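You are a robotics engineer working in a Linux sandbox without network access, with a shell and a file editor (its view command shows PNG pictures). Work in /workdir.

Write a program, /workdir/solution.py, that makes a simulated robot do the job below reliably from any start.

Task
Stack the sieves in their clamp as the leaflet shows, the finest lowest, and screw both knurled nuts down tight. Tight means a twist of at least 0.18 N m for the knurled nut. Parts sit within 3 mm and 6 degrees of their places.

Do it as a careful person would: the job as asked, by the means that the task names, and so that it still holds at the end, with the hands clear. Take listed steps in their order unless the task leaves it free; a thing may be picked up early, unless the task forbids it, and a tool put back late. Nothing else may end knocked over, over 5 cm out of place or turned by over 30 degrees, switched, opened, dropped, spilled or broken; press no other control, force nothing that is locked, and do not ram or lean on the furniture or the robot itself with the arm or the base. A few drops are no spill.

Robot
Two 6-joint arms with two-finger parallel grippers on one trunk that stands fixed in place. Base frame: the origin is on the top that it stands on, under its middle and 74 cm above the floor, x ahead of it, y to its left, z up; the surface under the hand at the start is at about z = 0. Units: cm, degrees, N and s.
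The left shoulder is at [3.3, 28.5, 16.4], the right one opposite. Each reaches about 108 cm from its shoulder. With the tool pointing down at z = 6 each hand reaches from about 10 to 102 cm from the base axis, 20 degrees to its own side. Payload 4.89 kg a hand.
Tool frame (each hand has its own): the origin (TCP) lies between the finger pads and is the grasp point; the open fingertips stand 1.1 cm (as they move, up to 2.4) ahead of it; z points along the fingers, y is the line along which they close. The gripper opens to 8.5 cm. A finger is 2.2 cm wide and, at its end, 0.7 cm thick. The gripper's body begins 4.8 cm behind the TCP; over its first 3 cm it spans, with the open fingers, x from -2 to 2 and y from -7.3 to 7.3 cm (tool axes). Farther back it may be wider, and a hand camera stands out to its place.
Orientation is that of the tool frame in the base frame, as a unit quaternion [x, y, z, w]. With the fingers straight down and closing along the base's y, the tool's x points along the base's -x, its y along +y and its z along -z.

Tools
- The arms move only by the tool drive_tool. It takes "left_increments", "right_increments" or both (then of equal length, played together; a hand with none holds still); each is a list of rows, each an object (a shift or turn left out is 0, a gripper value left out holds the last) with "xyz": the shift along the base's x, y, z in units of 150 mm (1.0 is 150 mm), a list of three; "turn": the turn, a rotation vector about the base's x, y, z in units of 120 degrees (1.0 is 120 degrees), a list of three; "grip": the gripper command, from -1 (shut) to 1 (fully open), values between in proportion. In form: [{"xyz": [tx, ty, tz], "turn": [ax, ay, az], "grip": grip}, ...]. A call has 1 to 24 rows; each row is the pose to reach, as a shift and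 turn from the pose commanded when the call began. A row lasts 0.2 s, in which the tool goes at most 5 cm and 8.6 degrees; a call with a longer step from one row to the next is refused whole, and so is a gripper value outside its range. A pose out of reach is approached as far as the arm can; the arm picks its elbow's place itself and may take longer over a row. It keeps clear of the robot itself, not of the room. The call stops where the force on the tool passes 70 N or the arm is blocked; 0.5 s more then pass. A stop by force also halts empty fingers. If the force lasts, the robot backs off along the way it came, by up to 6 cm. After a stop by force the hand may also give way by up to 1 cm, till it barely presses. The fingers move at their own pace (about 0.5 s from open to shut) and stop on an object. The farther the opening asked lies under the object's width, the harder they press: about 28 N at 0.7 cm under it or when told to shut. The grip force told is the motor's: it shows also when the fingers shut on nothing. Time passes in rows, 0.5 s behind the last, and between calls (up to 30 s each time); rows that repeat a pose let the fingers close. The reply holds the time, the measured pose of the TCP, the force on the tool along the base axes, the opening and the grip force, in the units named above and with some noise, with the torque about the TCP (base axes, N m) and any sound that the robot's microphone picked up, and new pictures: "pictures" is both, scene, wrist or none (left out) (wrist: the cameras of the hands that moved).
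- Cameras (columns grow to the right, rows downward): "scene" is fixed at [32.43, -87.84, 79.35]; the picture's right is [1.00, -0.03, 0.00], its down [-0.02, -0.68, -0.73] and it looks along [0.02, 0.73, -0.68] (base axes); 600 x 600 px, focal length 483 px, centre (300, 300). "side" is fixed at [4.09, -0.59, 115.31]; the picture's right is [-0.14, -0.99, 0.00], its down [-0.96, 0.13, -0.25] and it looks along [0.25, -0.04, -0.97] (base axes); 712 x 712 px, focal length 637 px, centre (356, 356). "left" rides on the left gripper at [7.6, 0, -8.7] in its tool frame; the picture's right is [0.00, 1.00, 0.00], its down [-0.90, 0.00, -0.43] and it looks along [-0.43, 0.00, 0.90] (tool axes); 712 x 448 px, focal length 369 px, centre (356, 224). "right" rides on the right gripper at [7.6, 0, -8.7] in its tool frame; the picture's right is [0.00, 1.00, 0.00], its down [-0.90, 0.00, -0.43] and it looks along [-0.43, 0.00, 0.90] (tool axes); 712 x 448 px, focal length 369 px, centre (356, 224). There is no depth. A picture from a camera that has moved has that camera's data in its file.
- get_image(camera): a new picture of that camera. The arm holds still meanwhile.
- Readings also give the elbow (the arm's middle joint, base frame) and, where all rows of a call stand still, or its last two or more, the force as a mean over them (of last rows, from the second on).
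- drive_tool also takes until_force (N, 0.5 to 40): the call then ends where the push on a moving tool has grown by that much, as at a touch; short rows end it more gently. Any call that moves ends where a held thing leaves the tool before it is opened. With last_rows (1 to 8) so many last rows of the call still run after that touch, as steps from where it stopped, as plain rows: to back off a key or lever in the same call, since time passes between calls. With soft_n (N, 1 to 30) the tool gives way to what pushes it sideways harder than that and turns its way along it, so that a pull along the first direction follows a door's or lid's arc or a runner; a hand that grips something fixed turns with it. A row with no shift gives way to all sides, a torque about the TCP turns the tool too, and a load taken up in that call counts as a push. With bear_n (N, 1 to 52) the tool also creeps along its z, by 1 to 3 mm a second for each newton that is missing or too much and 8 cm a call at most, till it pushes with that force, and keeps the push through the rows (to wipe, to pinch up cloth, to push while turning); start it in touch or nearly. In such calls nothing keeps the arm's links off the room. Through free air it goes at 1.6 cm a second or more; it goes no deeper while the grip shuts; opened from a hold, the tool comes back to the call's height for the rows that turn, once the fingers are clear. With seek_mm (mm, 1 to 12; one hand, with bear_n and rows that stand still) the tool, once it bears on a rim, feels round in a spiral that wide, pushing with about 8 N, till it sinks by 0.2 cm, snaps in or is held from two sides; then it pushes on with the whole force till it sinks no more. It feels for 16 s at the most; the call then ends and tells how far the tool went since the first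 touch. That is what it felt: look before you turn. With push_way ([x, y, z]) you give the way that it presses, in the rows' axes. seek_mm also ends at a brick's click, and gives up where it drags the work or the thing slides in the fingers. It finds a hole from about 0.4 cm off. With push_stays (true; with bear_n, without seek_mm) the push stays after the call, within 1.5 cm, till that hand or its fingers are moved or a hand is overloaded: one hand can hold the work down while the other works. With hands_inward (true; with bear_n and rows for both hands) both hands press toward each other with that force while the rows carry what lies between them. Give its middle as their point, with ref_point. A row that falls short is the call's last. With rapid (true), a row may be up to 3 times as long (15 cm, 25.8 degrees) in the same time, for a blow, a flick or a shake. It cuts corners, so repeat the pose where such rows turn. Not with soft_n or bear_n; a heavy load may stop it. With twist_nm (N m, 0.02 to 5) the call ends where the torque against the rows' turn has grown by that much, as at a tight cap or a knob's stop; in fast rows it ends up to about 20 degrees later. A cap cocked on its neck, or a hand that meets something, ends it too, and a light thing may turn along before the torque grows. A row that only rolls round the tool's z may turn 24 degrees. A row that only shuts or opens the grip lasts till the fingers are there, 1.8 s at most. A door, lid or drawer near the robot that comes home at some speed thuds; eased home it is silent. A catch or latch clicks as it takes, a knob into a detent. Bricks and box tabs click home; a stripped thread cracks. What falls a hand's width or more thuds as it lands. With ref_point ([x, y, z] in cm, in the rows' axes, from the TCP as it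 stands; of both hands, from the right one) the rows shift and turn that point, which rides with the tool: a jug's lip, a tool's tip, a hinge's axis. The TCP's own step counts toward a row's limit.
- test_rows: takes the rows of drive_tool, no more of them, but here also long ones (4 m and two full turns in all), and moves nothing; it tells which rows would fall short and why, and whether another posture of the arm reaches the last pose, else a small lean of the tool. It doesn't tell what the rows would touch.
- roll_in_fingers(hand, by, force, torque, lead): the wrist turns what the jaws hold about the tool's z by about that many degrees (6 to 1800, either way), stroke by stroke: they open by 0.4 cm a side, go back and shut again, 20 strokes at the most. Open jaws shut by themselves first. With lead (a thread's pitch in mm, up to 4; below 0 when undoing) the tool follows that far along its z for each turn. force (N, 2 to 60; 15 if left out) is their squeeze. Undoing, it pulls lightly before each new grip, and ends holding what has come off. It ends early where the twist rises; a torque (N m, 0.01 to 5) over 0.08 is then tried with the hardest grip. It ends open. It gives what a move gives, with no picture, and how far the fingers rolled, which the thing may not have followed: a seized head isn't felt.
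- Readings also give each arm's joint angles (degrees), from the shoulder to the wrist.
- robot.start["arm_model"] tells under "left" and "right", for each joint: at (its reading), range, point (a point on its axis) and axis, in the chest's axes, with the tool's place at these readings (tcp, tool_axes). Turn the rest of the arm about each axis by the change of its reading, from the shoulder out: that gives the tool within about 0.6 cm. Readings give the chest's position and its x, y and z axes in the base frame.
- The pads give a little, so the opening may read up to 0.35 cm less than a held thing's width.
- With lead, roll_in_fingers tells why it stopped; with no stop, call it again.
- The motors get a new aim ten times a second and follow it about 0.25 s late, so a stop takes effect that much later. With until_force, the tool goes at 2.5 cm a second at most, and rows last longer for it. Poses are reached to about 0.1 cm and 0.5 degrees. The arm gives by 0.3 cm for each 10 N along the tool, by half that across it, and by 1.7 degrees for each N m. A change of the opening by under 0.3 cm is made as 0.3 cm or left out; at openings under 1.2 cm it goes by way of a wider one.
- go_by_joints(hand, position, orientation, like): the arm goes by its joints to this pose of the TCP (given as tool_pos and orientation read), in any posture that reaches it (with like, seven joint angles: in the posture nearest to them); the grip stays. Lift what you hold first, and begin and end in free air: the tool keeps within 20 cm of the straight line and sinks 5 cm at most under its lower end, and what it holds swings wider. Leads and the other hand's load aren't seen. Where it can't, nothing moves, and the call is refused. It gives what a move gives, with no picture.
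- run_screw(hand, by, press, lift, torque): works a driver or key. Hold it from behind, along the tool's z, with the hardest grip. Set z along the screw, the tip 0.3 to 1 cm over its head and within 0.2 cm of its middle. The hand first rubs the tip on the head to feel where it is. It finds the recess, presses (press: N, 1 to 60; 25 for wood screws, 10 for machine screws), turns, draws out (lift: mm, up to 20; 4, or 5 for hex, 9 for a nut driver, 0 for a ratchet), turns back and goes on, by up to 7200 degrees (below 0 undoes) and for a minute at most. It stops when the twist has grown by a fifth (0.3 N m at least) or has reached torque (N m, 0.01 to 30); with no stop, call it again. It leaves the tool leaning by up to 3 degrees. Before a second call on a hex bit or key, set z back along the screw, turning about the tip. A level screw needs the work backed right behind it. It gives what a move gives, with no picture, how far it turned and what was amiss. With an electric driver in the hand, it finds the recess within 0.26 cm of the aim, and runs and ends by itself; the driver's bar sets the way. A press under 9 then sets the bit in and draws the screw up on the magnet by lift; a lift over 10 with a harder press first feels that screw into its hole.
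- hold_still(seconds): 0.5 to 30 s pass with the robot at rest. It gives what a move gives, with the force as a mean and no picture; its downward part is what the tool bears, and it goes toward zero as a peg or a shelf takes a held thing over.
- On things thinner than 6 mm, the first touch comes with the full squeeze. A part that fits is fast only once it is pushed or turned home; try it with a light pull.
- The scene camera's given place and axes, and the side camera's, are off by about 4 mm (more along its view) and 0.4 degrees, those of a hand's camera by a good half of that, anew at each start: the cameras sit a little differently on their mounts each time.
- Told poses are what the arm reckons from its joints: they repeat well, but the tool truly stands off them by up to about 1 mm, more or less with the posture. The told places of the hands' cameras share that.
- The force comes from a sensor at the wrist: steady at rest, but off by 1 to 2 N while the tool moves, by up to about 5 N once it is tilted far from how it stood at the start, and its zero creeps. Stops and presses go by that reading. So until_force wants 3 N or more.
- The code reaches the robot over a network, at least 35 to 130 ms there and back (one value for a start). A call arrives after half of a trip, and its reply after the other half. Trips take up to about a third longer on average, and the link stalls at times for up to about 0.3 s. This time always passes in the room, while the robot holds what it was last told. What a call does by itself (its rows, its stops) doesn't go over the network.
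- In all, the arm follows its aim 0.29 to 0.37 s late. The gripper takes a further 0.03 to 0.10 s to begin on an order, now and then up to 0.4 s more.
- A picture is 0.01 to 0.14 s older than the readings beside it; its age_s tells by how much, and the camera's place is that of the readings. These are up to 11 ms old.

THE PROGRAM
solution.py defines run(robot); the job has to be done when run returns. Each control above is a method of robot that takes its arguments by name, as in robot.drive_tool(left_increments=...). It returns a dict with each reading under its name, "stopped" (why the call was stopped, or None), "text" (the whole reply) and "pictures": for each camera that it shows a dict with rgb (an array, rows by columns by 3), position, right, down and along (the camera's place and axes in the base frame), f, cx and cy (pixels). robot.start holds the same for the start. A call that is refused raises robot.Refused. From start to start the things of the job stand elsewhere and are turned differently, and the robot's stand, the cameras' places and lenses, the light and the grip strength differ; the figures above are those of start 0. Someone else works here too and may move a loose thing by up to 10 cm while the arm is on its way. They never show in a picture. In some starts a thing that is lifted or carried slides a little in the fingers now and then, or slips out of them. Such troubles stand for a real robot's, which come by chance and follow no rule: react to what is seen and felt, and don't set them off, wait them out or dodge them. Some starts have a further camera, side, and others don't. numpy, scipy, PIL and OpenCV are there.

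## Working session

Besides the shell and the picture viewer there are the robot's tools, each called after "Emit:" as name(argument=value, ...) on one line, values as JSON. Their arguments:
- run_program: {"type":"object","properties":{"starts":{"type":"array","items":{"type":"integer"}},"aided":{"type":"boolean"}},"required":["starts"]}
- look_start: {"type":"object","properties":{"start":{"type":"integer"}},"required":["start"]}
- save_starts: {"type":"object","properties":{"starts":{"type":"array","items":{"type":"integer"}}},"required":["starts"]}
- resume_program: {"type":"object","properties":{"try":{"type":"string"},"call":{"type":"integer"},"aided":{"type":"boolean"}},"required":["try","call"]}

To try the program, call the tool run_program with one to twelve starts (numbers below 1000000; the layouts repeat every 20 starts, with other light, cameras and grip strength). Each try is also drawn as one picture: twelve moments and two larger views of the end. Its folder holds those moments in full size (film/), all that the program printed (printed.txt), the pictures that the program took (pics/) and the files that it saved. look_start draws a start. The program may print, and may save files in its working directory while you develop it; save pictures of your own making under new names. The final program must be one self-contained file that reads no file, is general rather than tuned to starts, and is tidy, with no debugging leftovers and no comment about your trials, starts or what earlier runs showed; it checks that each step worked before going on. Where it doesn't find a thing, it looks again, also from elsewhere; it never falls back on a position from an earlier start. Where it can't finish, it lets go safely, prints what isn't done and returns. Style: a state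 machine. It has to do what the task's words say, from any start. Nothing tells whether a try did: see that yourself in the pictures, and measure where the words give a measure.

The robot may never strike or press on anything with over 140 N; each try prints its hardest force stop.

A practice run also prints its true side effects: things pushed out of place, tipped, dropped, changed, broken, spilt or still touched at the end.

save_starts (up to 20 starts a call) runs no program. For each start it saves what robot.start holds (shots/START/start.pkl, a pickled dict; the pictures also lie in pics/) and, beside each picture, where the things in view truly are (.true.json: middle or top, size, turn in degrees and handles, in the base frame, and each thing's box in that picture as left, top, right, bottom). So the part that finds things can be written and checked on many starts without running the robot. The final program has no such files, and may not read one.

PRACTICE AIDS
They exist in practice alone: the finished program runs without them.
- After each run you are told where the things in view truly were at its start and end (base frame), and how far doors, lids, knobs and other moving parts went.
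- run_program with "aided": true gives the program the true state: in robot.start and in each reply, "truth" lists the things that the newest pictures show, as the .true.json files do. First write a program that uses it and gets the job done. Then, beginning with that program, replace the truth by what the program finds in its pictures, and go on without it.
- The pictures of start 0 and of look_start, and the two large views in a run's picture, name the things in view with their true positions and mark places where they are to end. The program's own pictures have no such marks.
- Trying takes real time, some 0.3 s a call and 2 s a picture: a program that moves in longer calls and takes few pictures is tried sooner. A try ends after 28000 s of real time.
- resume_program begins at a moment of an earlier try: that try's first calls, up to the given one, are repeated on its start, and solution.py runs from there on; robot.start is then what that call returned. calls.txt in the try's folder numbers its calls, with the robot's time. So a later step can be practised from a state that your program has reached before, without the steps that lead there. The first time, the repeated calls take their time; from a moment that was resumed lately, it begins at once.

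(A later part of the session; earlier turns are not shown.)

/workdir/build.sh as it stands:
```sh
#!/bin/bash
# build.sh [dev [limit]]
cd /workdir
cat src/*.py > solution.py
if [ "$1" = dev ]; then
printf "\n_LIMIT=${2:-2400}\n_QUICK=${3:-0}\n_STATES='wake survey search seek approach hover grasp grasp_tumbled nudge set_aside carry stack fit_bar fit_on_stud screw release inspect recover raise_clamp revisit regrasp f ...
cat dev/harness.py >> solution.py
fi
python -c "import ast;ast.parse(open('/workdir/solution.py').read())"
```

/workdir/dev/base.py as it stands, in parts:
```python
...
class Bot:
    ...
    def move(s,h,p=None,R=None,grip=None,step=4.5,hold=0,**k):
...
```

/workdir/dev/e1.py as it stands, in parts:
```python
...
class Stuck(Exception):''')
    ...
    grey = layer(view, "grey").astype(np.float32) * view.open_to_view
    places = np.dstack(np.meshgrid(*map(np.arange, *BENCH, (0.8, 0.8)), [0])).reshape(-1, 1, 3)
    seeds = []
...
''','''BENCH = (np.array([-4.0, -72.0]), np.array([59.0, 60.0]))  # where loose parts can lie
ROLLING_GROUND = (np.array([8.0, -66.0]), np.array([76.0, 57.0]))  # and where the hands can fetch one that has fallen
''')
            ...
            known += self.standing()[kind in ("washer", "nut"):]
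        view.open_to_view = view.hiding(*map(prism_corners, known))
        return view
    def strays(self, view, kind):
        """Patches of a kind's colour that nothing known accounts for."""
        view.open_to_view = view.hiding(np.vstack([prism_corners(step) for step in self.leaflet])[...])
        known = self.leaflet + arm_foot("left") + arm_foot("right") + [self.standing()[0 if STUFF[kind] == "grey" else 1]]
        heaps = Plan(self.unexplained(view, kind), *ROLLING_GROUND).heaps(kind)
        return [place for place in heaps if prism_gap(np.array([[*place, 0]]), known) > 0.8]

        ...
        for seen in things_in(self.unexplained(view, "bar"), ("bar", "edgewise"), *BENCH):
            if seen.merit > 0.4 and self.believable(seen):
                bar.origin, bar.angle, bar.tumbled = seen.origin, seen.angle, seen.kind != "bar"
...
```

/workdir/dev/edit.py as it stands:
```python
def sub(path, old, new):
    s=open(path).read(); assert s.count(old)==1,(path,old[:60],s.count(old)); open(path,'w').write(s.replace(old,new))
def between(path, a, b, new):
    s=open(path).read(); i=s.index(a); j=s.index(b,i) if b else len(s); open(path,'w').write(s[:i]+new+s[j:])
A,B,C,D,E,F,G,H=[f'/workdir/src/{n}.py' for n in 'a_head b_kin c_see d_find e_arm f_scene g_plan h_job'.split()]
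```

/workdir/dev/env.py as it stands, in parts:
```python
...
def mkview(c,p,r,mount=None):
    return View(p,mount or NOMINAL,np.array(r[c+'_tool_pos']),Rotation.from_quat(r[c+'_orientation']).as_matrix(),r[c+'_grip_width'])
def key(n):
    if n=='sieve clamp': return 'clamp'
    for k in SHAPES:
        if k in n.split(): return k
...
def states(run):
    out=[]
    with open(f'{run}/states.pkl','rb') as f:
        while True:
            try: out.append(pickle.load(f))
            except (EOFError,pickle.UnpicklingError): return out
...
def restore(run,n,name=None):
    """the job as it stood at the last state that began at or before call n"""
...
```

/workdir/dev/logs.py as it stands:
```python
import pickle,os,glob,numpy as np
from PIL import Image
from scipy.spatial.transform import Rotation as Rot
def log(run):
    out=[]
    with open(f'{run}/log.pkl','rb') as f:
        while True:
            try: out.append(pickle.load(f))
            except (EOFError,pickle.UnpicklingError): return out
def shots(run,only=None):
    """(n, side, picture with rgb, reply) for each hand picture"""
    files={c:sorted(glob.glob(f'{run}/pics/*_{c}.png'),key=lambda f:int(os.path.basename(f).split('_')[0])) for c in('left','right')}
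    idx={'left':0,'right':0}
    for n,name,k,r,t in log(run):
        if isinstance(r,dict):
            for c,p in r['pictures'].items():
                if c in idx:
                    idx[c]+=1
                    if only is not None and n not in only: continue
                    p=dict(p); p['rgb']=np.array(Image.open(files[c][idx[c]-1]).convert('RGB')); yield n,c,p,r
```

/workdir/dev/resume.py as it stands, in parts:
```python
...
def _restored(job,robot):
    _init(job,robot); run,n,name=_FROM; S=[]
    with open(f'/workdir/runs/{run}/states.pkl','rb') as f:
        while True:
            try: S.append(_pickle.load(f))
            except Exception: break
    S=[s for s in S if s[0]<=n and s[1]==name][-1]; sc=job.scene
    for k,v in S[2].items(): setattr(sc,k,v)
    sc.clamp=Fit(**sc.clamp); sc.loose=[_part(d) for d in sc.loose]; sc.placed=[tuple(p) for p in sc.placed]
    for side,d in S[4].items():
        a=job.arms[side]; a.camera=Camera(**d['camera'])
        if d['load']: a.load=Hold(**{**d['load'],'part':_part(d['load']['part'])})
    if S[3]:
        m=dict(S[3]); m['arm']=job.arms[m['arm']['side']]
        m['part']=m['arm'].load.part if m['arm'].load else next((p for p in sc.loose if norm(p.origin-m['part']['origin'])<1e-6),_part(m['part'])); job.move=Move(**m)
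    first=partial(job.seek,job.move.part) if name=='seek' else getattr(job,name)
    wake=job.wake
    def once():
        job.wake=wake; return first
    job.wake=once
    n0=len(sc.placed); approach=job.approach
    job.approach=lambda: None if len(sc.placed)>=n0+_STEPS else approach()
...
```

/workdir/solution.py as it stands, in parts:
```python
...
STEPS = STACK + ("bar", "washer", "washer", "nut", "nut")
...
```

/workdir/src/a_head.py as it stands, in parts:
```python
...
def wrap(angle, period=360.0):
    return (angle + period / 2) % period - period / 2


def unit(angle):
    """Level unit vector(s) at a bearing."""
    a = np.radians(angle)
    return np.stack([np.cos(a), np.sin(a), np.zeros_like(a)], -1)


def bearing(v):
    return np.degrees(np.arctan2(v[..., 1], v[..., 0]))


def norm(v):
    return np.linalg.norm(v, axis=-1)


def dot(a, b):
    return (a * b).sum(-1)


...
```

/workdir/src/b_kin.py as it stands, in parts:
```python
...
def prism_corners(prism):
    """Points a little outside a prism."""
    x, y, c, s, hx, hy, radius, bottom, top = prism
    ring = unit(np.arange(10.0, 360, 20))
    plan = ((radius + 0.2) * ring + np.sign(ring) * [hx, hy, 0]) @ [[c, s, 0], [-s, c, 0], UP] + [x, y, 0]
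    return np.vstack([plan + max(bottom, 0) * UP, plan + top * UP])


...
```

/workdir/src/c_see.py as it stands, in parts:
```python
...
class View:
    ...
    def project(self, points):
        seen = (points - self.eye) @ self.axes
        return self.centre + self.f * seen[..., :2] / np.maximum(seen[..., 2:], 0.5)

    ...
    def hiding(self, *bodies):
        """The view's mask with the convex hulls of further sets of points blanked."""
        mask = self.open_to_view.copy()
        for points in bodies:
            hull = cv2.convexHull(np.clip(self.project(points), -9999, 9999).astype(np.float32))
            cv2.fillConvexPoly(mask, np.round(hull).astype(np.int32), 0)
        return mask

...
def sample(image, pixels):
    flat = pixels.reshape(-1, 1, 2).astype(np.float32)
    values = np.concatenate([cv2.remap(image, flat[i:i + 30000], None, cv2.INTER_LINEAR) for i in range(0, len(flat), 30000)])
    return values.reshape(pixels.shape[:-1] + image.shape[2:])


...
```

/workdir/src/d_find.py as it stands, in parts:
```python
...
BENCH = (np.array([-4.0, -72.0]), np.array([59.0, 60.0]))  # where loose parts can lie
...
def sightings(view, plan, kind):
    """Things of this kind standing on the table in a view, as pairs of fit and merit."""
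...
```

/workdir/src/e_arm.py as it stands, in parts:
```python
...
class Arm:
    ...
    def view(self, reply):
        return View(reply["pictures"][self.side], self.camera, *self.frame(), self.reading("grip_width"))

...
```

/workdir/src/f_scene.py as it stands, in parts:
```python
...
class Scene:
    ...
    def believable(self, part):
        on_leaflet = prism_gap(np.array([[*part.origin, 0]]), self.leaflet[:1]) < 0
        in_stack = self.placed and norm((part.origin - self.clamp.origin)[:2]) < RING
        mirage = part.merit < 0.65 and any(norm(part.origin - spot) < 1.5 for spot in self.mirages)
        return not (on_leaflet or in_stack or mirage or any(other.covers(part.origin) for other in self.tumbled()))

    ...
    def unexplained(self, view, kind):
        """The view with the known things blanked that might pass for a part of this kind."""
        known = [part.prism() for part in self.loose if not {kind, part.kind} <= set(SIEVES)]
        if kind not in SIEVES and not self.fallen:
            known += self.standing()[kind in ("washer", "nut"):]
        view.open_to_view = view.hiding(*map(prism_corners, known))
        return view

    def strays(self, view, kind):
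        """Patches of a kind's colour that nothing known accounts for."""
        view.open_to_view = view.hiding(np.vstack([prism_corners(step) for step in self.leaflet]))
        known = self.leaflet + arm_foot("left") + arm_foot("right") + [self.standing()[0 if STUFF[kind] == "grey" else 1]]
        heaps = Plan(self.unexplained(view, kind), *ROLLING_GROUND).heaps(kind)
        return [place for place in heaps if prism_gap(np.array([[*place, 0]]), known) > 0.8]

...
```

```bash
cd /workdir/dev; sed -i 's/job.move=Move(\*\*m)/job.move=Move(**{k:v for k,v in m.items() if k in Move.__dataclass_fields__})/' env.py; cat resume.py; time python t_bar.py
```

```text
# ---- resume from a saved state: _FROM=(run, call, state)
def _part(d): return Part(**{k:v for k,v in d.items() if k in Part.__dataclass_fields__})
_init=Job.__init__
def _restored(job,robot):
    _init(job,robot); run,n,name=_FROM; S=[]
    with open(f'/workdir/runs/{run}/states.pkl','rb') as f:
        while True:
            try: S.append(_pickle.load(f))
            except Exception: break
    S=[s for s in S if s[0]<=n and s[1]==name][-1]; sc=job.scene
    for k,v in S[2].items(): setattr(sc,k,v)
    sc.clamp=Fit(**sc.clamp); sc.loose=[_part(d) for d in sc.loose]; sc.placed=[tuple(p) for p in sc.placed]
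    for side,d in S[4].items():
        a=job.arms[side]; a.camera=Camera(**d['camera'])
        if d['load']: a.load=Hold(**{**d['load'],'part':_part(d['load']['part'])})
    if S[3]:
        m=dict(S[3]); m['arm']=job.arms[m['arm']['side']]
        m['part']=m['arm'].load.part if m['arm'].load else next((p for p in sc.loose if norm(p.origin-m['part']['origin'])<1e-6),_part(m['part'])); job.move=Move(**m)
    first=partial(job.seek,job.move.part) if name=='seek' else getattr(job,name)
    wake=job.wake
    def once():
        job.wake=wake; return first
    job.wake=once
    n0=len(sc.placed); approach=job.approach
    job.approach=lambda: None if len(sc.placed)>=n0+_STEPS else approach()
Job.__init__=_restored
2 757 err [-0.11 -0.32] 0.5 tumbled False true tilt 0 1.3s
2 761 err [0.15 0.14] 0.1 tumbled False true tilt 0 1.3s
2 778 err [-0.1  -0.33] 0.8 tumbled True true tilt 90 1.2s
2 782 err [0.11 0.14] 0.5 tumbled True true tilt 90 1.2s
2 788 err [ 10.58 -17.01] 53.2 tumbled True true tilt 90 1.2s
2 790 none; true [([42.8, -2.9, 1.3], 90, array([765.86, 330.14]))]
2 794 err [-23.48  59.17] -39.7 tumbled True true tilt 90 1.2s
2 796 none; true [([42.8, -2.9, 1.3], 90, array([-41.64, 312.6 ]))]
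2 800 err [-0.09 -0.3 ] 0.8 tumbled True true tilt 90 1.2s
3 766 none; true [([43.2, 3.6, 0.7], 0, array([695.96, 286.06]))]
3 770 err [0.11 0.07] 0.1 tumbled False true tilt 0 1.2s
3 787 none; true [([40.9, 5.1, 1.3], 90, array([711.9 , 268.21]))]
3 791 err [ 0.06 -0.02] 0.6 tumbled True true tilt 90 1.2s
3 797 none; true [([40.9, 5.1, 1.3], 90, array([711.81, 271.  ]))]
3 799 err [-17.84  49.76] -78.9 tumbled True true tilt 90 1.2s
3 805 err [-0.17 -0.08] 0.5 tumbled True true tilt 90 1.2s
3 809 err [-18.5   49.44] -78.9 tumbled True true tilt 90 1.2s
3 811 err [0.11 0.03] 0.5 tumbled True true tilt 90 1.1s
9 686 none; true [([43.8, 14.5, 1.3], 90, array([781.9 , 291.45]))]
9 688 err [0.34 0.88] -0.4 tumbled True true tilt 90 1.1s
9 694 err [ 0.05 -0.1 ] -0.4 tumbled True true tilt 90 1.1s
9 698 none; true [([43.8, 14.5, 1.3], 90, array([904.11, 337.89]))]
9 700 none; true [([43.8, 14.5, 1.3], 90, array([751.35, 219.16]))]
9 704 err [-0.02  0.05] -0.2 tumbled True true tilt 90 1.1s
9 706 err [ 0.02 -0.04] -0.2 tumbled True true tilt 90 1.1s
9 710 err [-24.77  44.71] -71.1 tumbled True true tilt 90 1.2s
9 712 err [-0.02 -0.03] -0.3 tumbled True true tilt 90 1.2s
18 701 none; true [([41.6, 4.8, 0.7], 0, array([702.69, 272.87]))]
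18 703 err [-0.03 -0.09] 0.1 tumbled False true tilt 0 1.2s
18 709 err [ 0.06 -0.03] -0.0 tumbled False true tilt 0 1.3s
18 722 err [  9.05 -37.99] 8.7 tumbled True true tilt 90 1.1s
18 724 err [-0.03 -0.02] 0.2 tumbled True true tilt 90 1.2s
18 730 err [0.09 0.  ] -0.1 tumbled True true tilt 90 1.2s
18 734 none; true [([40.0, 5.4, 1.3], 90, array([835.59, 307.14]))]
18 736 err [-0.36 -1.1 ] -0.1 tumbled True true tilt 90 1.2s
18 740 err [1.07 2.74] 0.2 tumbled True true tilt 90 1.3s
0 763 err [ 1.26 -2.39] 0.2 tumbled True true tilt 0 1.1s
0 767 err [0.12 0.07] 0.3 tumbled False true tilt 0 1.2s
0 784 err [ 1.23 -2.48] -0.3 tumbled True true tilt 0 1.2s
0 788 err [ 0.07 -0.15] -0.2 tumbled False true tilt 0 1.2s
7 803 err [ 0.12 -0.04] 0.0 tumbled False true tilt 0 1.3s
7 805 err [ 1.33 -1.9 ] -0.1 tumbled True true tilt 0 1.3s
7 809 err [0.   0.18] -0.1 tumbled False true tilt 0 1.4s
7 824 none; true [([42.1, 16.8, 0.7], 0, array([796.15, 278.21]))]
7 826 err [0.07 0.01] -0.2 tumbled False true tilt 0 1.3s
7 832 err [0.01 0.01] -0.2 tumbled False true tilt 0 1.2s
12 905 none; true [([42.0, 19.9, 0.7], 0, array([826.09, 275.19]))]
12 907 err [-0.11  0.04] 0.6 tumbled False true tilt 0 1.2s
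12 913 err [ 1.9 -1.1] 0.4 tumbled True true tilt 0 1.3s
12 928 none; true [([42.1, 19.4, 0.7], 0, array([820.75, 274.45]))]
12 932 err [-0.13  0.02] 0.6 tumbled False true tilt 0 1.3s
real	0m35.152s
user	1m7.216s
sys	0m0.372s
```

```bash
cd /workdir/dev; cat > t_bar2.py <<'E'
from env import *
from multiprocessing import Pool
def one(s):
    run=f'/workdir/runs/031_start{s}'; S=states(run); out=[]
    ns=[x[0] for x in S if x[1] in('survey','seek') and len(x[2]['placed'])<=9 and ('bar' not in [p['kind'] for p in x[2]['loose']]) and x[0]>600]
    seen=set()
    for k,c,p,r in shots(run,range(ns[0],ns[-1]+24)):
        if abs(r[c+'_tool_pos'][2]-37)>0.5: continue
        t=[t for t in r['truth'] if key(t['name'])=='bar']
        kk=(c,tuple(np.round(r[c+'_tool_pos'][:2])),t[0]['tilt'] if t else None)
        if kk in seen: continue
        seen.add(kk)
        job=restore(run,k); sc=job.scene; sc.loose=[q for q in sc.loose if q.kind!='bar']
        v=sc.unexplained(mkview(c,p,r,job.arms[c].camera),'bar')
        v.open_to_view=v.hiding(np.vstack([prism_corners(q) for q in sc.leaflet]))
        F=sorted(sightings(v,None,'edgewise'),key=lambda x:-x[1])[:1]
        for f,m in F:
            good=t and t[0]['tilt']>45 and norm(f.origin[:2]-t[0]['centre'][:2])<3
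            out.append(f"{'TRUE ' if good else 'flat ' if t and norm(f.origin[:2]-t[0]['centre'][:2])<4 else 'FALSE'} merit {m:.2f} found {f.found:.2f} view {f.in_view:.2f} {s} {k} {f.origin[:2]} err {norm(f.origin[:2]-t[0]['centre'][:2]) if t else -1:.1f}")
    return out
cv2.setNumThreads(1)
with Pool(2) as P:
    print('\n'.join(sorted(sum(P.map(one,(2,3,9,18,0,7,12,4,8,11,16)),[]))))
E
time python t_bar2.py
```

```text
FALSE merit 0.23 found 0.45 view 0.81 3 766 [44.46 -1.93] err 5.7
FALSE merit 0.25 found 0.45 view 0.90 8 714 [43.18 -2.51] err 7.0
FALSE merit 0.26 found 0.44 view 0.94 2 765 [41.67 -9.64] err 6.1
FALSE merit 0.35 found 0.44 view 1.00 11 770 [ 19.79 -69.81] err 95.5
FALSE merit 0.36 found 0.49 view 1.00 4 748 [ 38.55 -69.81] err 85.4
FALSE merit 0.38 found 0.47 view 0.94 12 905 [ 40.5  -69.82] err 89.7
FALSE merit 0.39 found 0.70 view 0.89 2 786 [38.87 -6.5 ] err 5.3
FALSE merit 0.46 found 0.46 view 1.00 2 794 [19.32 56.27] err 63.7
FALSE merit 0.49 found 0.58 view 1.00 18 703 [38.47 59.26] err 54.6
FALSE merit 0.53 found 0.54 view 1.00 3 768 [22.18 54.5 ] err 55.1
FALSE merit 0.53 found 0.54 view 1.00 3 789 [25.73 54.5 ] err 51.7
FALSE merit 0.62 found 0.74 view 0.94 7 803 [40.82 59.26] err 45.3
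FALSE merit 0.86 found 0.91 view 0.94 0 765 [15.93 59.25] err 66.1
FALSE merit 0.87 found 0.88 view 1.00 16 746 [19.08 59.34] err 64.4
FALSE merit 0.97 found 0.97 view 1.00 3 833 [27.38 53.92] err 50.7
TRUE  merit 0.33 found 1.00 view 0.53 3 835 [40.94  4.97] err 0.1
TRUE  merit 0.44 found 0.78 view 0.76 18 740 [41.07  8.14] err 2.9
TRUE  merit 0.45 found 0.84 view 0.71 2 788 [40.76 -4.89] err 2.8
TRUE  merit 0.45 found 0.88 view 0.68 18 736 [39.64  4.3 ] err 1.2
TRUE  merit 0.48 found 0.84 view 0.76 3 831 [40.25  2.66] err 2.5
TRUE  merit 0.63 found 0.93 view 0.78 2 780 [42.24 -3.38] err 0.7
TRUE  merit 0.63 found 1.00 view 0.72 9 704 [43.78 14.55] err 0.1
TRUE  merit 0.72 found 1.00 view 0.82 9 688 [44.14 15.38] err 0.9
TRUE  merit 0.73 found 1.00 view 0.83 9 690 [43.81 14.5 ] err 0.0
TRUE  merit 0.88 found 0.98 view 0.89 18 738 [39.98  5.36] err 0.0
TRUE  merit 0.92 found 1.00 view 0.92 18 724 [39.97  5.38] err 0.0
TRUE  merit 0.96 found 1.00 view 1.00 18 742 [39.93  5.37] err 0.1
TRUE  merit 0.97 found 0.97 view 1.00 9 702 [43.75 14.54] err 0.1
TRUE  merit 0.99 found 0.99 view 1.00 2 778 [42.7  -3.23] err 0.3
TRUE  merit 0.99 found 0.99 view 1.00 9 694 [43.85 14.4 ] err 0.1
TRUE  merit 0.99 found 1.00 view 0.99 2 798 [42.94 -2.71] err 0.2
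TRUE  merit 1.00 found 1.00 view 1.00 18 726 [39.96  5.42] err 0.0
TRUE  merit 1.00 found 1.00 view 1.00 18 730 [40.09  5.4 ] err 0.1
TRUE  merit 1.00 found 1.00 view 1.00 2 782 [42.91 -2.76] err 0.2
TRUE  merit 1.00 found 1.00 view 1.00 2 792 [42.77 -3.19] err 0.3
TRUE  merit 1.00 found 1.00 view 1.00 3 791 [40.96  5.08] err 0.1
TRUE  merit 1.00 found 1.00 view 1.00 3 795 [40.77  5.  ] err 0.2
TRUE  merit 1.00 found 1.00 view 1.00 3 837 [40.98  5.02] err 0.1
TRUE  merit 1.00 found 1.00 view 1.00 9 706 [43.82 14.46] err 0.0
flat  merit 0.21 found 0.53 view 0.65 8 716 [42.92  5.55] err 1.3
flat  merit 0.21 found 0.59 view 0.57 18 701 [43.15  2.39] err 2.9
flat  merit 0.23 found 0.55 view 0.68 16 752 [44.74  0.58] err 0.7
flat  merit 0.30 found 0.71 view 0.71 0 771 [43.07 -0.67] err 0.6
flat  merit 0.32 found 0.65 view 0.71 11 774 [43.73 22.05] err 0.8
flat  merit 0.35 found 0.48 view 0.85 11 778 [42.56 19.65] err 3.4
flat  merit 0.38 found 0.66 view 0.57 8 722 [45.26  2.96] err 2.3
flat  merit 0.41 found 0.67 view 0.72 2 759 [41.89 -0.96] err 3.0
flat  merit 0.46 found 0.69 view 0.67 3 774 [44.94  2.08] err 2.3
flat  merit 0.47 found 0.64 view 0.85 16 744 [46.87 -1.69] err 2.7
flat  merit 0.50 found 0.54 view 0.93 0 763 [44.96 -3.09] err 2.7
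flat  merit 0.50 found 0.63 view 0.90 7 805 [44.63 12.1 ] err 2.3
flat  merit 0.50 found 0.65 view 0.88 12 913 [43.9 18.8] err 2.2
flat  merit 0.51 found 0.55 view 0.99 4 750 [45.99 16.73] err 1.9
flat  merit 0.54 found 0.54 view 1.00 4 752 [42.46 14.19] err 2.5
flat  merit 0.56 found 0.65 view 0.86 12 909 [43.61 19.65] err 1.6
flat  merit 0.57 found 0.57 view 1.00 11 772 [46.26 22.93] err 1.8
flat  merit 0.57 found 0.65 view 0.90 18 709 [43.15  2.87] err 2.5
flat  merit 0.59 found 0.60 view 1.00 2 761 [41.33 -2.47] err 2.2
flat  merit 0.59 found 0.62 view 1.00 0 767 [45.44 -1.31] err 1.8
flat  merit 0.60 found 0.60 view 1.00 3 770 [43.71  3.85] err 0.6
flat  merit 0.60 found 0.63 view 0.94 4 756 [42.92 13.48] err 2.6
flat  merit 0.62 found 0.62 view 1.00 12 907 [43.66 20.23] err 1.7
flat  merit 0.62 found 0.62 view 1.00 2 757 [44.18 -6.37] err 2.9
flat  merit 0.65 found 0.65 view 1.00 7 809 [44.88 12.44] err 2.2
flat  merit 0.68 found 0.68 view 1.00 18 705 [43.4  4.5] err 1.8
flat  merit 0.68 found 0.68 view 1.00 8 718 [45.45  4.15] err 1.9
flat  merit 0.74 found 0.74 view 1.00 16 748 [46.86  0.31] err 1.5
real	1m20.469s
user	2m35.193s
sys	0m0.695s
```

```bash
cd /workdir/dev; cat > e2.py <<'E'
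exec(open('edit.py').read())
sub(D,'np.array([76.0, 57.0]))','np.array([76.0, 52.0]))')
sub(D,'np.meshgrid(*map(np.arange, *BENCH, (0.8, 0.8)), [0])','np.meshgrid(np.arange(0, BENCH[1][0], 0.8), np.arange(-50, 50, 0.8), [0])')
sub(F,'''        view.open_to_view = view.hiding(np.vstack([prism_corners(step) for step in self.leaflet]))
''','')
sub(F,'''view.hiding(*map(prism_corners, known))''','''view.hiding(*map(prism_corners, known), np.vstack([*map(prism_corners, self.leaflet)]))''')
sub(F,'''if seen.merit > 0.4 and self.believable(seen):''','''if seen.merit > (0.4 if seen.kind == "bar" else 0.82) and self.believable(seen):''')
E
python e2.py; python t_bar.py | grep -v none | awk '{print}' | cut -c1-80 | grep -E "FALSE|True" ; cat > t_stray.py <<'E'
from env import *
from multiprocessing import Pool
def one(s):
    run=f'/workdir/runs/031_start{s}'; S=states(run); out=[]; n=hit=fp=0
    for i,x in enumerate(S):
        if x[1]!='seek' or not x[3] or x[3]['part']['kind']=='bar': continue
        kind=x[3]['part']['kind']; end=S[i+1][0] if i+1<len(S) else x[0]+60
        job=restore(run,x[0],'seek'); sc=job.scene; sc.loose=[q for q in sc.loose if q is not job.move.part]
        for k,c,p,r in shots(run,range(x[0]+1,end+1)):
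            if abs(r[c+'_tool_pos'][2]-37)>0.5: continue
            v=mkview(c,p,r,job.arms[c].camera); st=sc.strays(v,kind)[:2]
            T=[np.array(t['centre']) for t in r['truth'] if key(t['name'])==kind and t['centre'][2]<6 and all(norm(q.origin[:2]-t['centre'][:2])>2 for q in sc.loose if q.kind==kind)]
            T=[t for t in T if 15<v.project(t)[0]<697 and 15<v.project(t)[1]<433]
            n+=1; good=[q for q in st if any(norm((q-t)[:2])<3.5 for t in T)]; bad=[q[:2] for q in st if all(q is not g for g in good)]
            hit+=bool(good); fp+=len(bad)
            if T and not good: out.append(f'{s} {k} {kind} MISS {T} open {[float(sample(v.open_to_view,v.project(t)[None])[0]) for t in T]}')
            if bad and not (good and st[0] is good[0]): out.append(f'{s} {k} {kind} false {bad}')
    return out+[f'{s}: views {n} hit {hit} false {fp}']
cv2.setNumThreads(1)
with Pool(2) as P:
    for o in P.imap(one,(0,2,3,4,7,8,9,10,11,12,16,18)): print('\n'.join(o),flush=True)
E
time python t_stray.py | sed 's/array//g' | cut -c1-120
```

```text
2 778 err [-0.11 -0.33] 0.8 tumbled True true tilt 90 1.1s
2 782 err [0.1  0.13] 0.5 tumbled True true tilt 90 1.1s
2 800 err [-0.09 -0.3 ] 0.7 tumbled True true tilt 90 1.5s
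3 791 err [ 0.07 -0.01] 0.6 tumbled True true tilt 90 1.3s
3 805 err [-0.17 -0.07] 0.5 tumbled True true tilt 90 1.4s
3 811 err [0.11 0.02] 0.5 tumbled True true tilt 90 1.5s
9 694 err [ 0.05 -0.11] -0.4 tumbled True true tilt 90 1.5s
9 706 err [ 0.02 -0.03] -0.2 tumbled True true tilt 90 1.3s
9 710 err [-0.03 -0.04] -0.4 tumbled True true tilt 90 1.3s
9 712 err [-0.02 -0.02] -0.3 tumbled True true tilt 90 1.2s
18 724 err [-0.03 -0.01] 0.2 tumbled True true tilt 90 1.4s
18 730 err [0.09 0.  ] -0.1 tumbled True true tilt 90 1.4s
0 1099 nut MISS [([ 52. , -44.8,   0.8])] open [0.0]
0 1099 nut false [([18.8, 17.6])]
0 1115 nut MISS [([ 52. , -44.8,   0.8])] open [0.0]
0 1115 nut false [([29.4, 17.8])]
0: views 36 hit 34 false 5
2 912 washer false [([ 16.2, -40.4])]
2: views 34 hit 34 false 1
3 417 green MISS [([ 34.7, -27.4,   1.3])] open [1.0]
3: views 35 hit 34 false 0
4 286 teal MISS [([ 28.2, -36. ,   1.3])] open [1.0]
4: views 41 hit 25 false 0
7: views 33 hit 33 false 0
8 81 purple MISS [([ 34.8, -45.1,   1.3])] open [1.0]
8 954 nut MISS [([ 35.8, -68.7,   0.8])] open [1.0]
8 973 nut MISS [([ 56.5, -50.6,   0.8])] open [0.0]
8: views 35 hit 32 false 4
9 932 nut MISS [([ 42.4, -52.8,   0.8])] open [0.0]
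9: views 30 hit 29 false 0
10: views 18 hit 17 false 0
11 140 purple MISS [([ 38. , -22.1,   1.3])] open [1.0]
11 285 teal MISS [([ 34.5, -18.3,   1.3])] open [1.0]
11 1023 nut MISS [([ 61. , -19. ,   0.8])] open [0.0]
11 1029 nut MISS [([ 61. , -19. ,   0.8])] open [0.0]
11: views 36 hit 30 false 0
12 704 lid false [([ 8.6, 15. ])]
12 742 lid false [([  8. , -27.4]), ([ 14.6, -18.6])]
12 1090 washer false [([ 14.2, -12.8]), ([ 15.2, -15.2])]
12 1098 washer false [([10. , 15.8]), ([ 8.4, 13.6])]
12: views 43 hit 30 false 9
16 836 washer MISS [([ 36.7, -40.4,   0.5])] open [0.0]
16 959 nut MISS [([ 59.1, -41.9,   0.8])] open [0.0]
16 980 nut false [([ 72.4, -44.8])]
16 1147 nut false [([ 72.4, -44.8])]
16: views 46 hit 27 false 2
18 121 purple MISS [([ 37.6, -38.8,   1.3])] open [0.0]
18: views 30 hit 29 false 0
real	1m9.934s
user	2m12.701s
sys	0m4.289s
```

```bash
cd /workdir; sed -i 's/np.array(\[8.0, -66.0\]), np.array(\[76.0, 52.0\])/np.array([8.0, -71.0]), np.array([76.0, 55.0])/' src/d_find.py; sed -i 's/job.move=Move(\*\*m)/job.move=Move(**{k:v for k,v in m.items() if k in Move.__dataclass_fields__})/' dev/resume.py; grep -E "DROP bar|SEEK bar" runs/031_start18/trace.txt | head; for s in 4 16; do grep -E "DROP nut|SEEK nut|STORY nut" runs/031_start$s/trace.txt | head -12; done;  cat > res.sh <<'E'
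#!/bin/bash
# res.sh RUN CALL STATE STEPS [LIMIT]
cd /workdir; ./build.sh dev ${5:-700} 1 && printf "_FROM=('$1',$2,'$3');_STEPS=$4\n" >> solution.py && cat dev/resume.py >> solution.py
E
chmod +x res.sh
```

```text
[697 1241s] DROP bar [ 38.75   0.93  29.3  -97.2  -20.01]
[699 1243s] SEEK bar 
[718 1272s] DROP bar [41.64  4.66 29.31 69.06 -0.13]
[720 1274s] SEEK bar 
[742 1307s] SEEK bar 
[764 1337s] SEEK bar 
[786 1367s] SEEK bar 
[808 1398s] SEEK bar 
[960 1644s] DROP nut [ 33.32 -12.65  29.22  43.81 -13.88]
[967 1652s] SEEK nut 
[1057 1793s] DROP nut [ 47.49 -12.43  25.    60.1   16.02]
[1059 1795s] SEEK nut 
[1085 1839s] STORY nut | u | u
[1107 1869s] SEEK nut 
[953 1638s] DROP nut [ 40.13 -29.17  29.36   4.61   6.89]
[955 1640s] SEEK nut 
[976 1670s] DROP nut [ 51.76 -35.03  20.57  52.36  10.86]
[978 1673s] SEEK nut 
[1045 1777s] STORY nut | u | SB:the right arm was stopped in row 12 (rig
[1067 1806s] SEEK nut 
```

```bash
cd /workdir; ./res.sh 031_start18 720 seek 1
```

```text
(no output)
```

Emit:
resume_program(try="031_start18", call=720)

```text
start 18: the program ran to its end; ended at 1468 s after 91 calls; force stops 0; side effects: sieve bar was dropped, not set down; sieve pan was dropped, not set down; sieve lid was dropped, not set down; picture: runs/032_start18/film.png
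truly, at the start (base frame, cm): sieve clamp middle [28.8, -10.0, 11.9], turned -84.0 degrees; collecting pan middle [15.1, -2.4, 1.3], turned -83.0 degrees; purple sieve middle [35.4, -32.9, 1.3], turned -126.0 degrees; blue sieve middle [45.0, 19.9, 1.3], turned -97.0 degrees; teal sieve middle [25.2, -47.9, 1.3], turned -73.0 degrees; green sieve middle [20.6, 9.4, 1.3], turned -92.0 degrees; yellow sieve middle [13.0, -24.5, 1.3], turned -110.0 degrees; orange sieve middle [30.1, 19.0, 1.3], turned -94.0 degrees; red sieve middle [25.1, -29.4, 1.3], turned -94.0 degrees; sieve lid middle [14.1, 19.3, 1.2], turned -100.0 degrees; clamp bar middle [41.3, 3.6, 0.7], turned -100.0 degrees; thick washer middle [35.0, 3.1, 0.5], turned -84.0 degrees; thick washer middle [38.4, -20.2, 0.5], turned -80.0 degrees; knurled nut middle [39.7, -25.8, 0.8], turned 177.0 degrees; knurled nut middle [43.7, -33.5, 0.8], turned 161.0 degrees; leaflet middle [60.9, -22.3, 13.3], turned -102.0 degrees
truly, at the end (base frame, cm): sieve clamp middle [28.8, -10.0, 11.9], turned -84.0 degrees; collecting pan middle [28.8, -10.0, 3.2], turned 101.0 degrees; purple sieve middle [28.8, -10.0, 5.2], turned -84.0 degrees; blue sieve middle [28.8, -10.0, 7.2], turned -84.0 degrees; teal sieve middle [28.8, -10.0, 9.2], turned -84.0 degrees; green sieve middle [28.8, -10.0, 11.2], turned -85.0 degrees; yellow sieve middle [28.7, -10.0, 13.2], turned -85.0 degrees; orange sieve middle [28.7, -10.0, 15.2], turned -85.0 degrees; red sieve middle [28.7, -10.0, 17.2], turned -84.0 degrees; sieve lid middle [28.7, -10.0, 19.1], turned 138.0 degrees; clamp bar middle [39.8, 5.2, 1.3], turned -105.0 degrees; thick washer middle [38.0, 22.0, 0.5], turned -84.0 degrees; thick washer middle [38.4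, -20.2, 0.5], turned -80.0 degrees; knurled nut middle [39.7, -25.8, 0.8], turned 177.0 degrees; knurled nut middle [43.7, -33.5, 0.8], turned 161.0 degrees
stopped: no bar stands in view and within reach; not done: bar, washer, washer, nut, nut
202 MB real 161 s, sim 1467 s, 91 calls
```

```bash
cd /workdir; grep -v measure runs/032_start18/trace.txt | cut -c1-160 | head -50; cd dev; cat > t_p.py <<'E'
from env import *
def P(r,s):
    ax=Rotation.from_quat(r[s+'_orientation']).as_matrix(); h=bearing(ax[:,1])-90
    return np.array([*r[s+'_tool_pos'],wrap(h),np.degrees(np.arctan2(dot(ax[:,2],unit(h)),-ax[2,2])),r[s+'_grip_width']])
run='/workdir/runs/'+sys.argv[1]
for x in log(run):
    r=x[3]
    if int(sys.argv[2])<=x[0]<=int(sys.argv[3]) and isinstance(r,dict) and 'time_s' in r:
        for s in ('left','right'):
            if s+'_increments' in x[2] or x[2].get('hand')==s: print(x[0],s[0],P(r,s),np.array(r[s+'_wrist_force']),{k:v for k,v in x[2].items() if 'incr' not in k and k!='pictures'},(r['stopped'] or '')[:60], [(t['centre'],t['tilt']) for t in r.get('truth',[]) if len(sys.argv)>4 and key(t['name'])==sys.argv[4]])
E
python t_p.py 032_start18 0 45
```

```text
[0 0s] SEEK bar 
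[4 1282s] APPROACH bar 
[4 1282s] HOVER bar 
[6 1286s] GRASP bar left pick [ 35.03   3.04   2.66 325.     0.  ] place None None part [35.03  3.04  0.  ] None
[11 1295s] SET_ASIDE bar 
[17 1307s] APPROACH bar 
[17 1307s] NUDGE bar 
[23 1327s] SEEK bar 
[25 1331s] APPROACH bar 
[25 1331s] NUDGE bar 
[31 1352s] SEEK bar 
[33 1356s] APPROACH bar 
[33 1356s] NUDGE bar 
[39 1378s] SEEK bar 
[41 1383s] APPROACH bar 
[41 1383s] NUDGE bar 
[47 1405s] SEEK bar 
[49 1409s] APPROACH bar 
[49 1409s] SURVEY bar 
[59 1423s]    take_stock missing [] bar:1.82 washer:1.97 washer:1.90 nut:1.62 nut:1.59
[59 1423s] APPROACH bar 
[59 1423s] SURVEY bar 
[69 1436s]    take_stock missing [] bar:1.82 washer:1.91 washer:1.89 nut:1.62 nut:1.62
[69 1436s] APPROACH bar 
[69 1436s] SURVEY bar 
[79 1450s]    take_stock missing [] bar:1.82 washer:1.94 washer:1.88 nut:1.71 nut:1.62
[79 1450s] APPROACH bar 
[79 1450s] SURVEY bar 
[89 1464s]    take_stock missing [] bar:1.82 washer:1.97 washer:1.90 nut:1.67 nut:1.59
[89 1464s] APPROACH bar 
[89 1464s] SURVEY bar 
[89 1464s] GIVE_UP bar 
2 r [ 45.99 -55.05  37.03  -0.23  -0.23   8.51] [0.4 0.  0. ] {}  []
4 l [ 39.93   3.99  37.01   0.02 -24.96   8.51] [-1.5  1.6  1. ] {}  []
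6 l [ 35.14   3.05   7.68 -34.8   -0.26   3.8 ] [-1.4  1.9  0.4] {}  []
7 l [ 35.05   3.02   2.63 -35.28  -0.03   3.8 ] [-1.9  1.2  1.3] {'until_force': 5.0}  []
8 l [ 35.05   3.02   2.64 -35.28   0.07   3.8 ] [-1.7  1.5  1.2] {}  []
9 l [ 35.04   3.1    2.63 -34.8    0.08   3.8 ] [-1.7  1.2  1.1] {}  []
10 l [ 35.04   3.1    2.63 -34.8   -0.03   2.21] [-1.8  1.4  1. ] {}  []
11 l [ 34.99   3.15   7.66 -34.8   -0.03   2.21] [-1.3  1.1 -0.5] {}  []
13 l [ 37.99  21.98   7.64 -34.91   0.14   2.21] [-1.5  1.6  0.2] {}  []
14 l [ 38.    21.99   5.06 -34.8    0.14   2.21] [-1.2  1.2  0.6] {'until_force': 4.0}  []
15 l [ 37.97  21.99   2.64 -34.8   -0.18   2.21] [-1.   1.1  0.9] {'until_force': 4.0} stopped in row 13 (left hand): the force on the tool changed []
16 l [ 37.96  21.99   2.64 -34.8   -0.18   3.8 ] [-1.1  1.   0. ] {}  []
17 l [ 37.93  21.97   7.68 -34.8   -0.4    3.8 ] [-1.9  1.7  0.3] {}  []
19 l [  37.68    6.25    9.29 -109.95    0.      0.  ] [-1.4  2.   0.8] {}  []
20 l [  37.74    6.28    6.72 -109.95    0.      0.  ] [-1.3  1.7  0.9] {'until_force': 4.0}  []
21 l [  37.68    6.15    4.21 -109.95    0.      0.  ] [-1.5  1.7  0.3] {'until_force': 4.0}  []
22 l [  41.61    4.77    4.35 -109.95    0.      0.  ] [-1.9  1.7  0.3] {'until_force': 6.0}  []
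23 l [  37.7     6.28    9.32 -109.95    0.      0.  ] [-1.4  1.2  0.2] {}  []
25 l [ 40.     3.92  36.99  -0.25 -25.07   8.51] [-1.4  1.   0.4] {}  []
27 l [  45.59    3.58    9.34 -104.86    0.32    0.  ] [-2.4  1.5 -0.1] {}  []
28 l [  45.59    3.57    6.75 -104.86    0.23    0.  ] [-1.5  1.3  0.5] {'until_force': 4.0}  []
29 l [  45.49    3.56    4.13 -104.95   -0.14    0.  ] [-1.7  1.6  0.6] {'until_force': 4.0}  []
30 l [  41.48    4.76    4.43 -105.37   -0.16    0.  ] [-1.3  1.3  0.4] {'until_force': 6.0}  []
31 l [  45.58    3.53    9.34 -104.95    0.23    0.  ] [-1.7  1.7 -0.1] {}  []
33 l [ 39.99   4.    36.95   0.22 -25.07   8.51] [-1.   1.6  0.8] {}  []
35 l [  37.74    6.39    9.38 -110.11   -0.23    0.  ] [-1.2  1.7  1.1] {}  []
36 l [  37.75    6.39    6.64 -110.11    0.23    0.  ] [-1.3  1.8  0.8] {'until_force': 4.0}  []
37 l [  37.8     6.35    4.19 -110.11   -0.23    0.  ] [-2.   1.6  0.4] {'until_force': 4.0}  []
38 l [  41.6     4.78    4.27 -110.11    0.16    0.  ] [-2.3  2.1  1.4] {'until_force': 6.0}  []
39 l [  37.72    6.36    9.43 -109.63   -0.23    0.  ] [-1.7  2.  -0.1] {}  []
41 l [ 40.03   4.02  36.97  -0.22 -24.82   8.48] [-1.3  1.4  0.4] {}  []
43 l [  45.61    3.56    9.35 -104.7     0.09    0.  ] [-1.2  1.5  0.8] {}  []
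44 l [  45.6     3.5     6.7  -104.95   -0.11    0.  ] [-1.5  2.   0.4] {'until_force': 4.0}  []
45 l [  45.54    3.59    4.2  -104.95    0.04    0.  ] [-1.3  1.9  0.5] {'until_force': 4.0}  []
```

```bash
cd /workdir && ls && ls src && wc -l src/*.py && cat build.sh res.sh
```

```text
build.sh
dev
pics
res.sh
runs
shots
solution.py
solution_v2.py
src
src_v1
src_v2
src_v3
src_v4
src_v5a
start0
truth.py
a_head.py
b_kin.py
c_see.py
d_find.py
e_arm.py
f_scene.py
g_plan.py
h_job.py
    97 src/a_head.py
   152 src/b_kin.py
   403 src/c_see.py
   244 src/d_find.py
   176 src/e_arm.py
   387 src/f_scene.py
   228 src/g_plan.py
   497 src/h_job.py
  2184 total
#!/bin/bash
# build.sh [dev [limit]]
cd /workdir
cat src/*.py > solution.py
if [ "$1" = dev ]; then
printf "\n_LIMIT=${2:-2400}\n_QUICK=${3:-0}\n_STATES='wake survey search seek approach hover grasp grasp_tumbled nudge set_aside carry stack fit_bar fit_on_stud screw release inspect recover raise_clamp revisit regrasp finish give_up'.split()\n" >> solution.py
cat dev/harness.py >> solution.py
fi
python -c "import ast;ast.parse(open('/workdir/solution.py').read())"
#!/bin/bash
# res.sh RUN CALL STATE STEPS [LIMIT]
cd /workdir; ./build.sh dev ${5:-700} 1 && printf "_FROM=('$1',$2,'$3');_STEPS=$4\n" >> solution.py && cat dev/resume.py >> solution.py
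```

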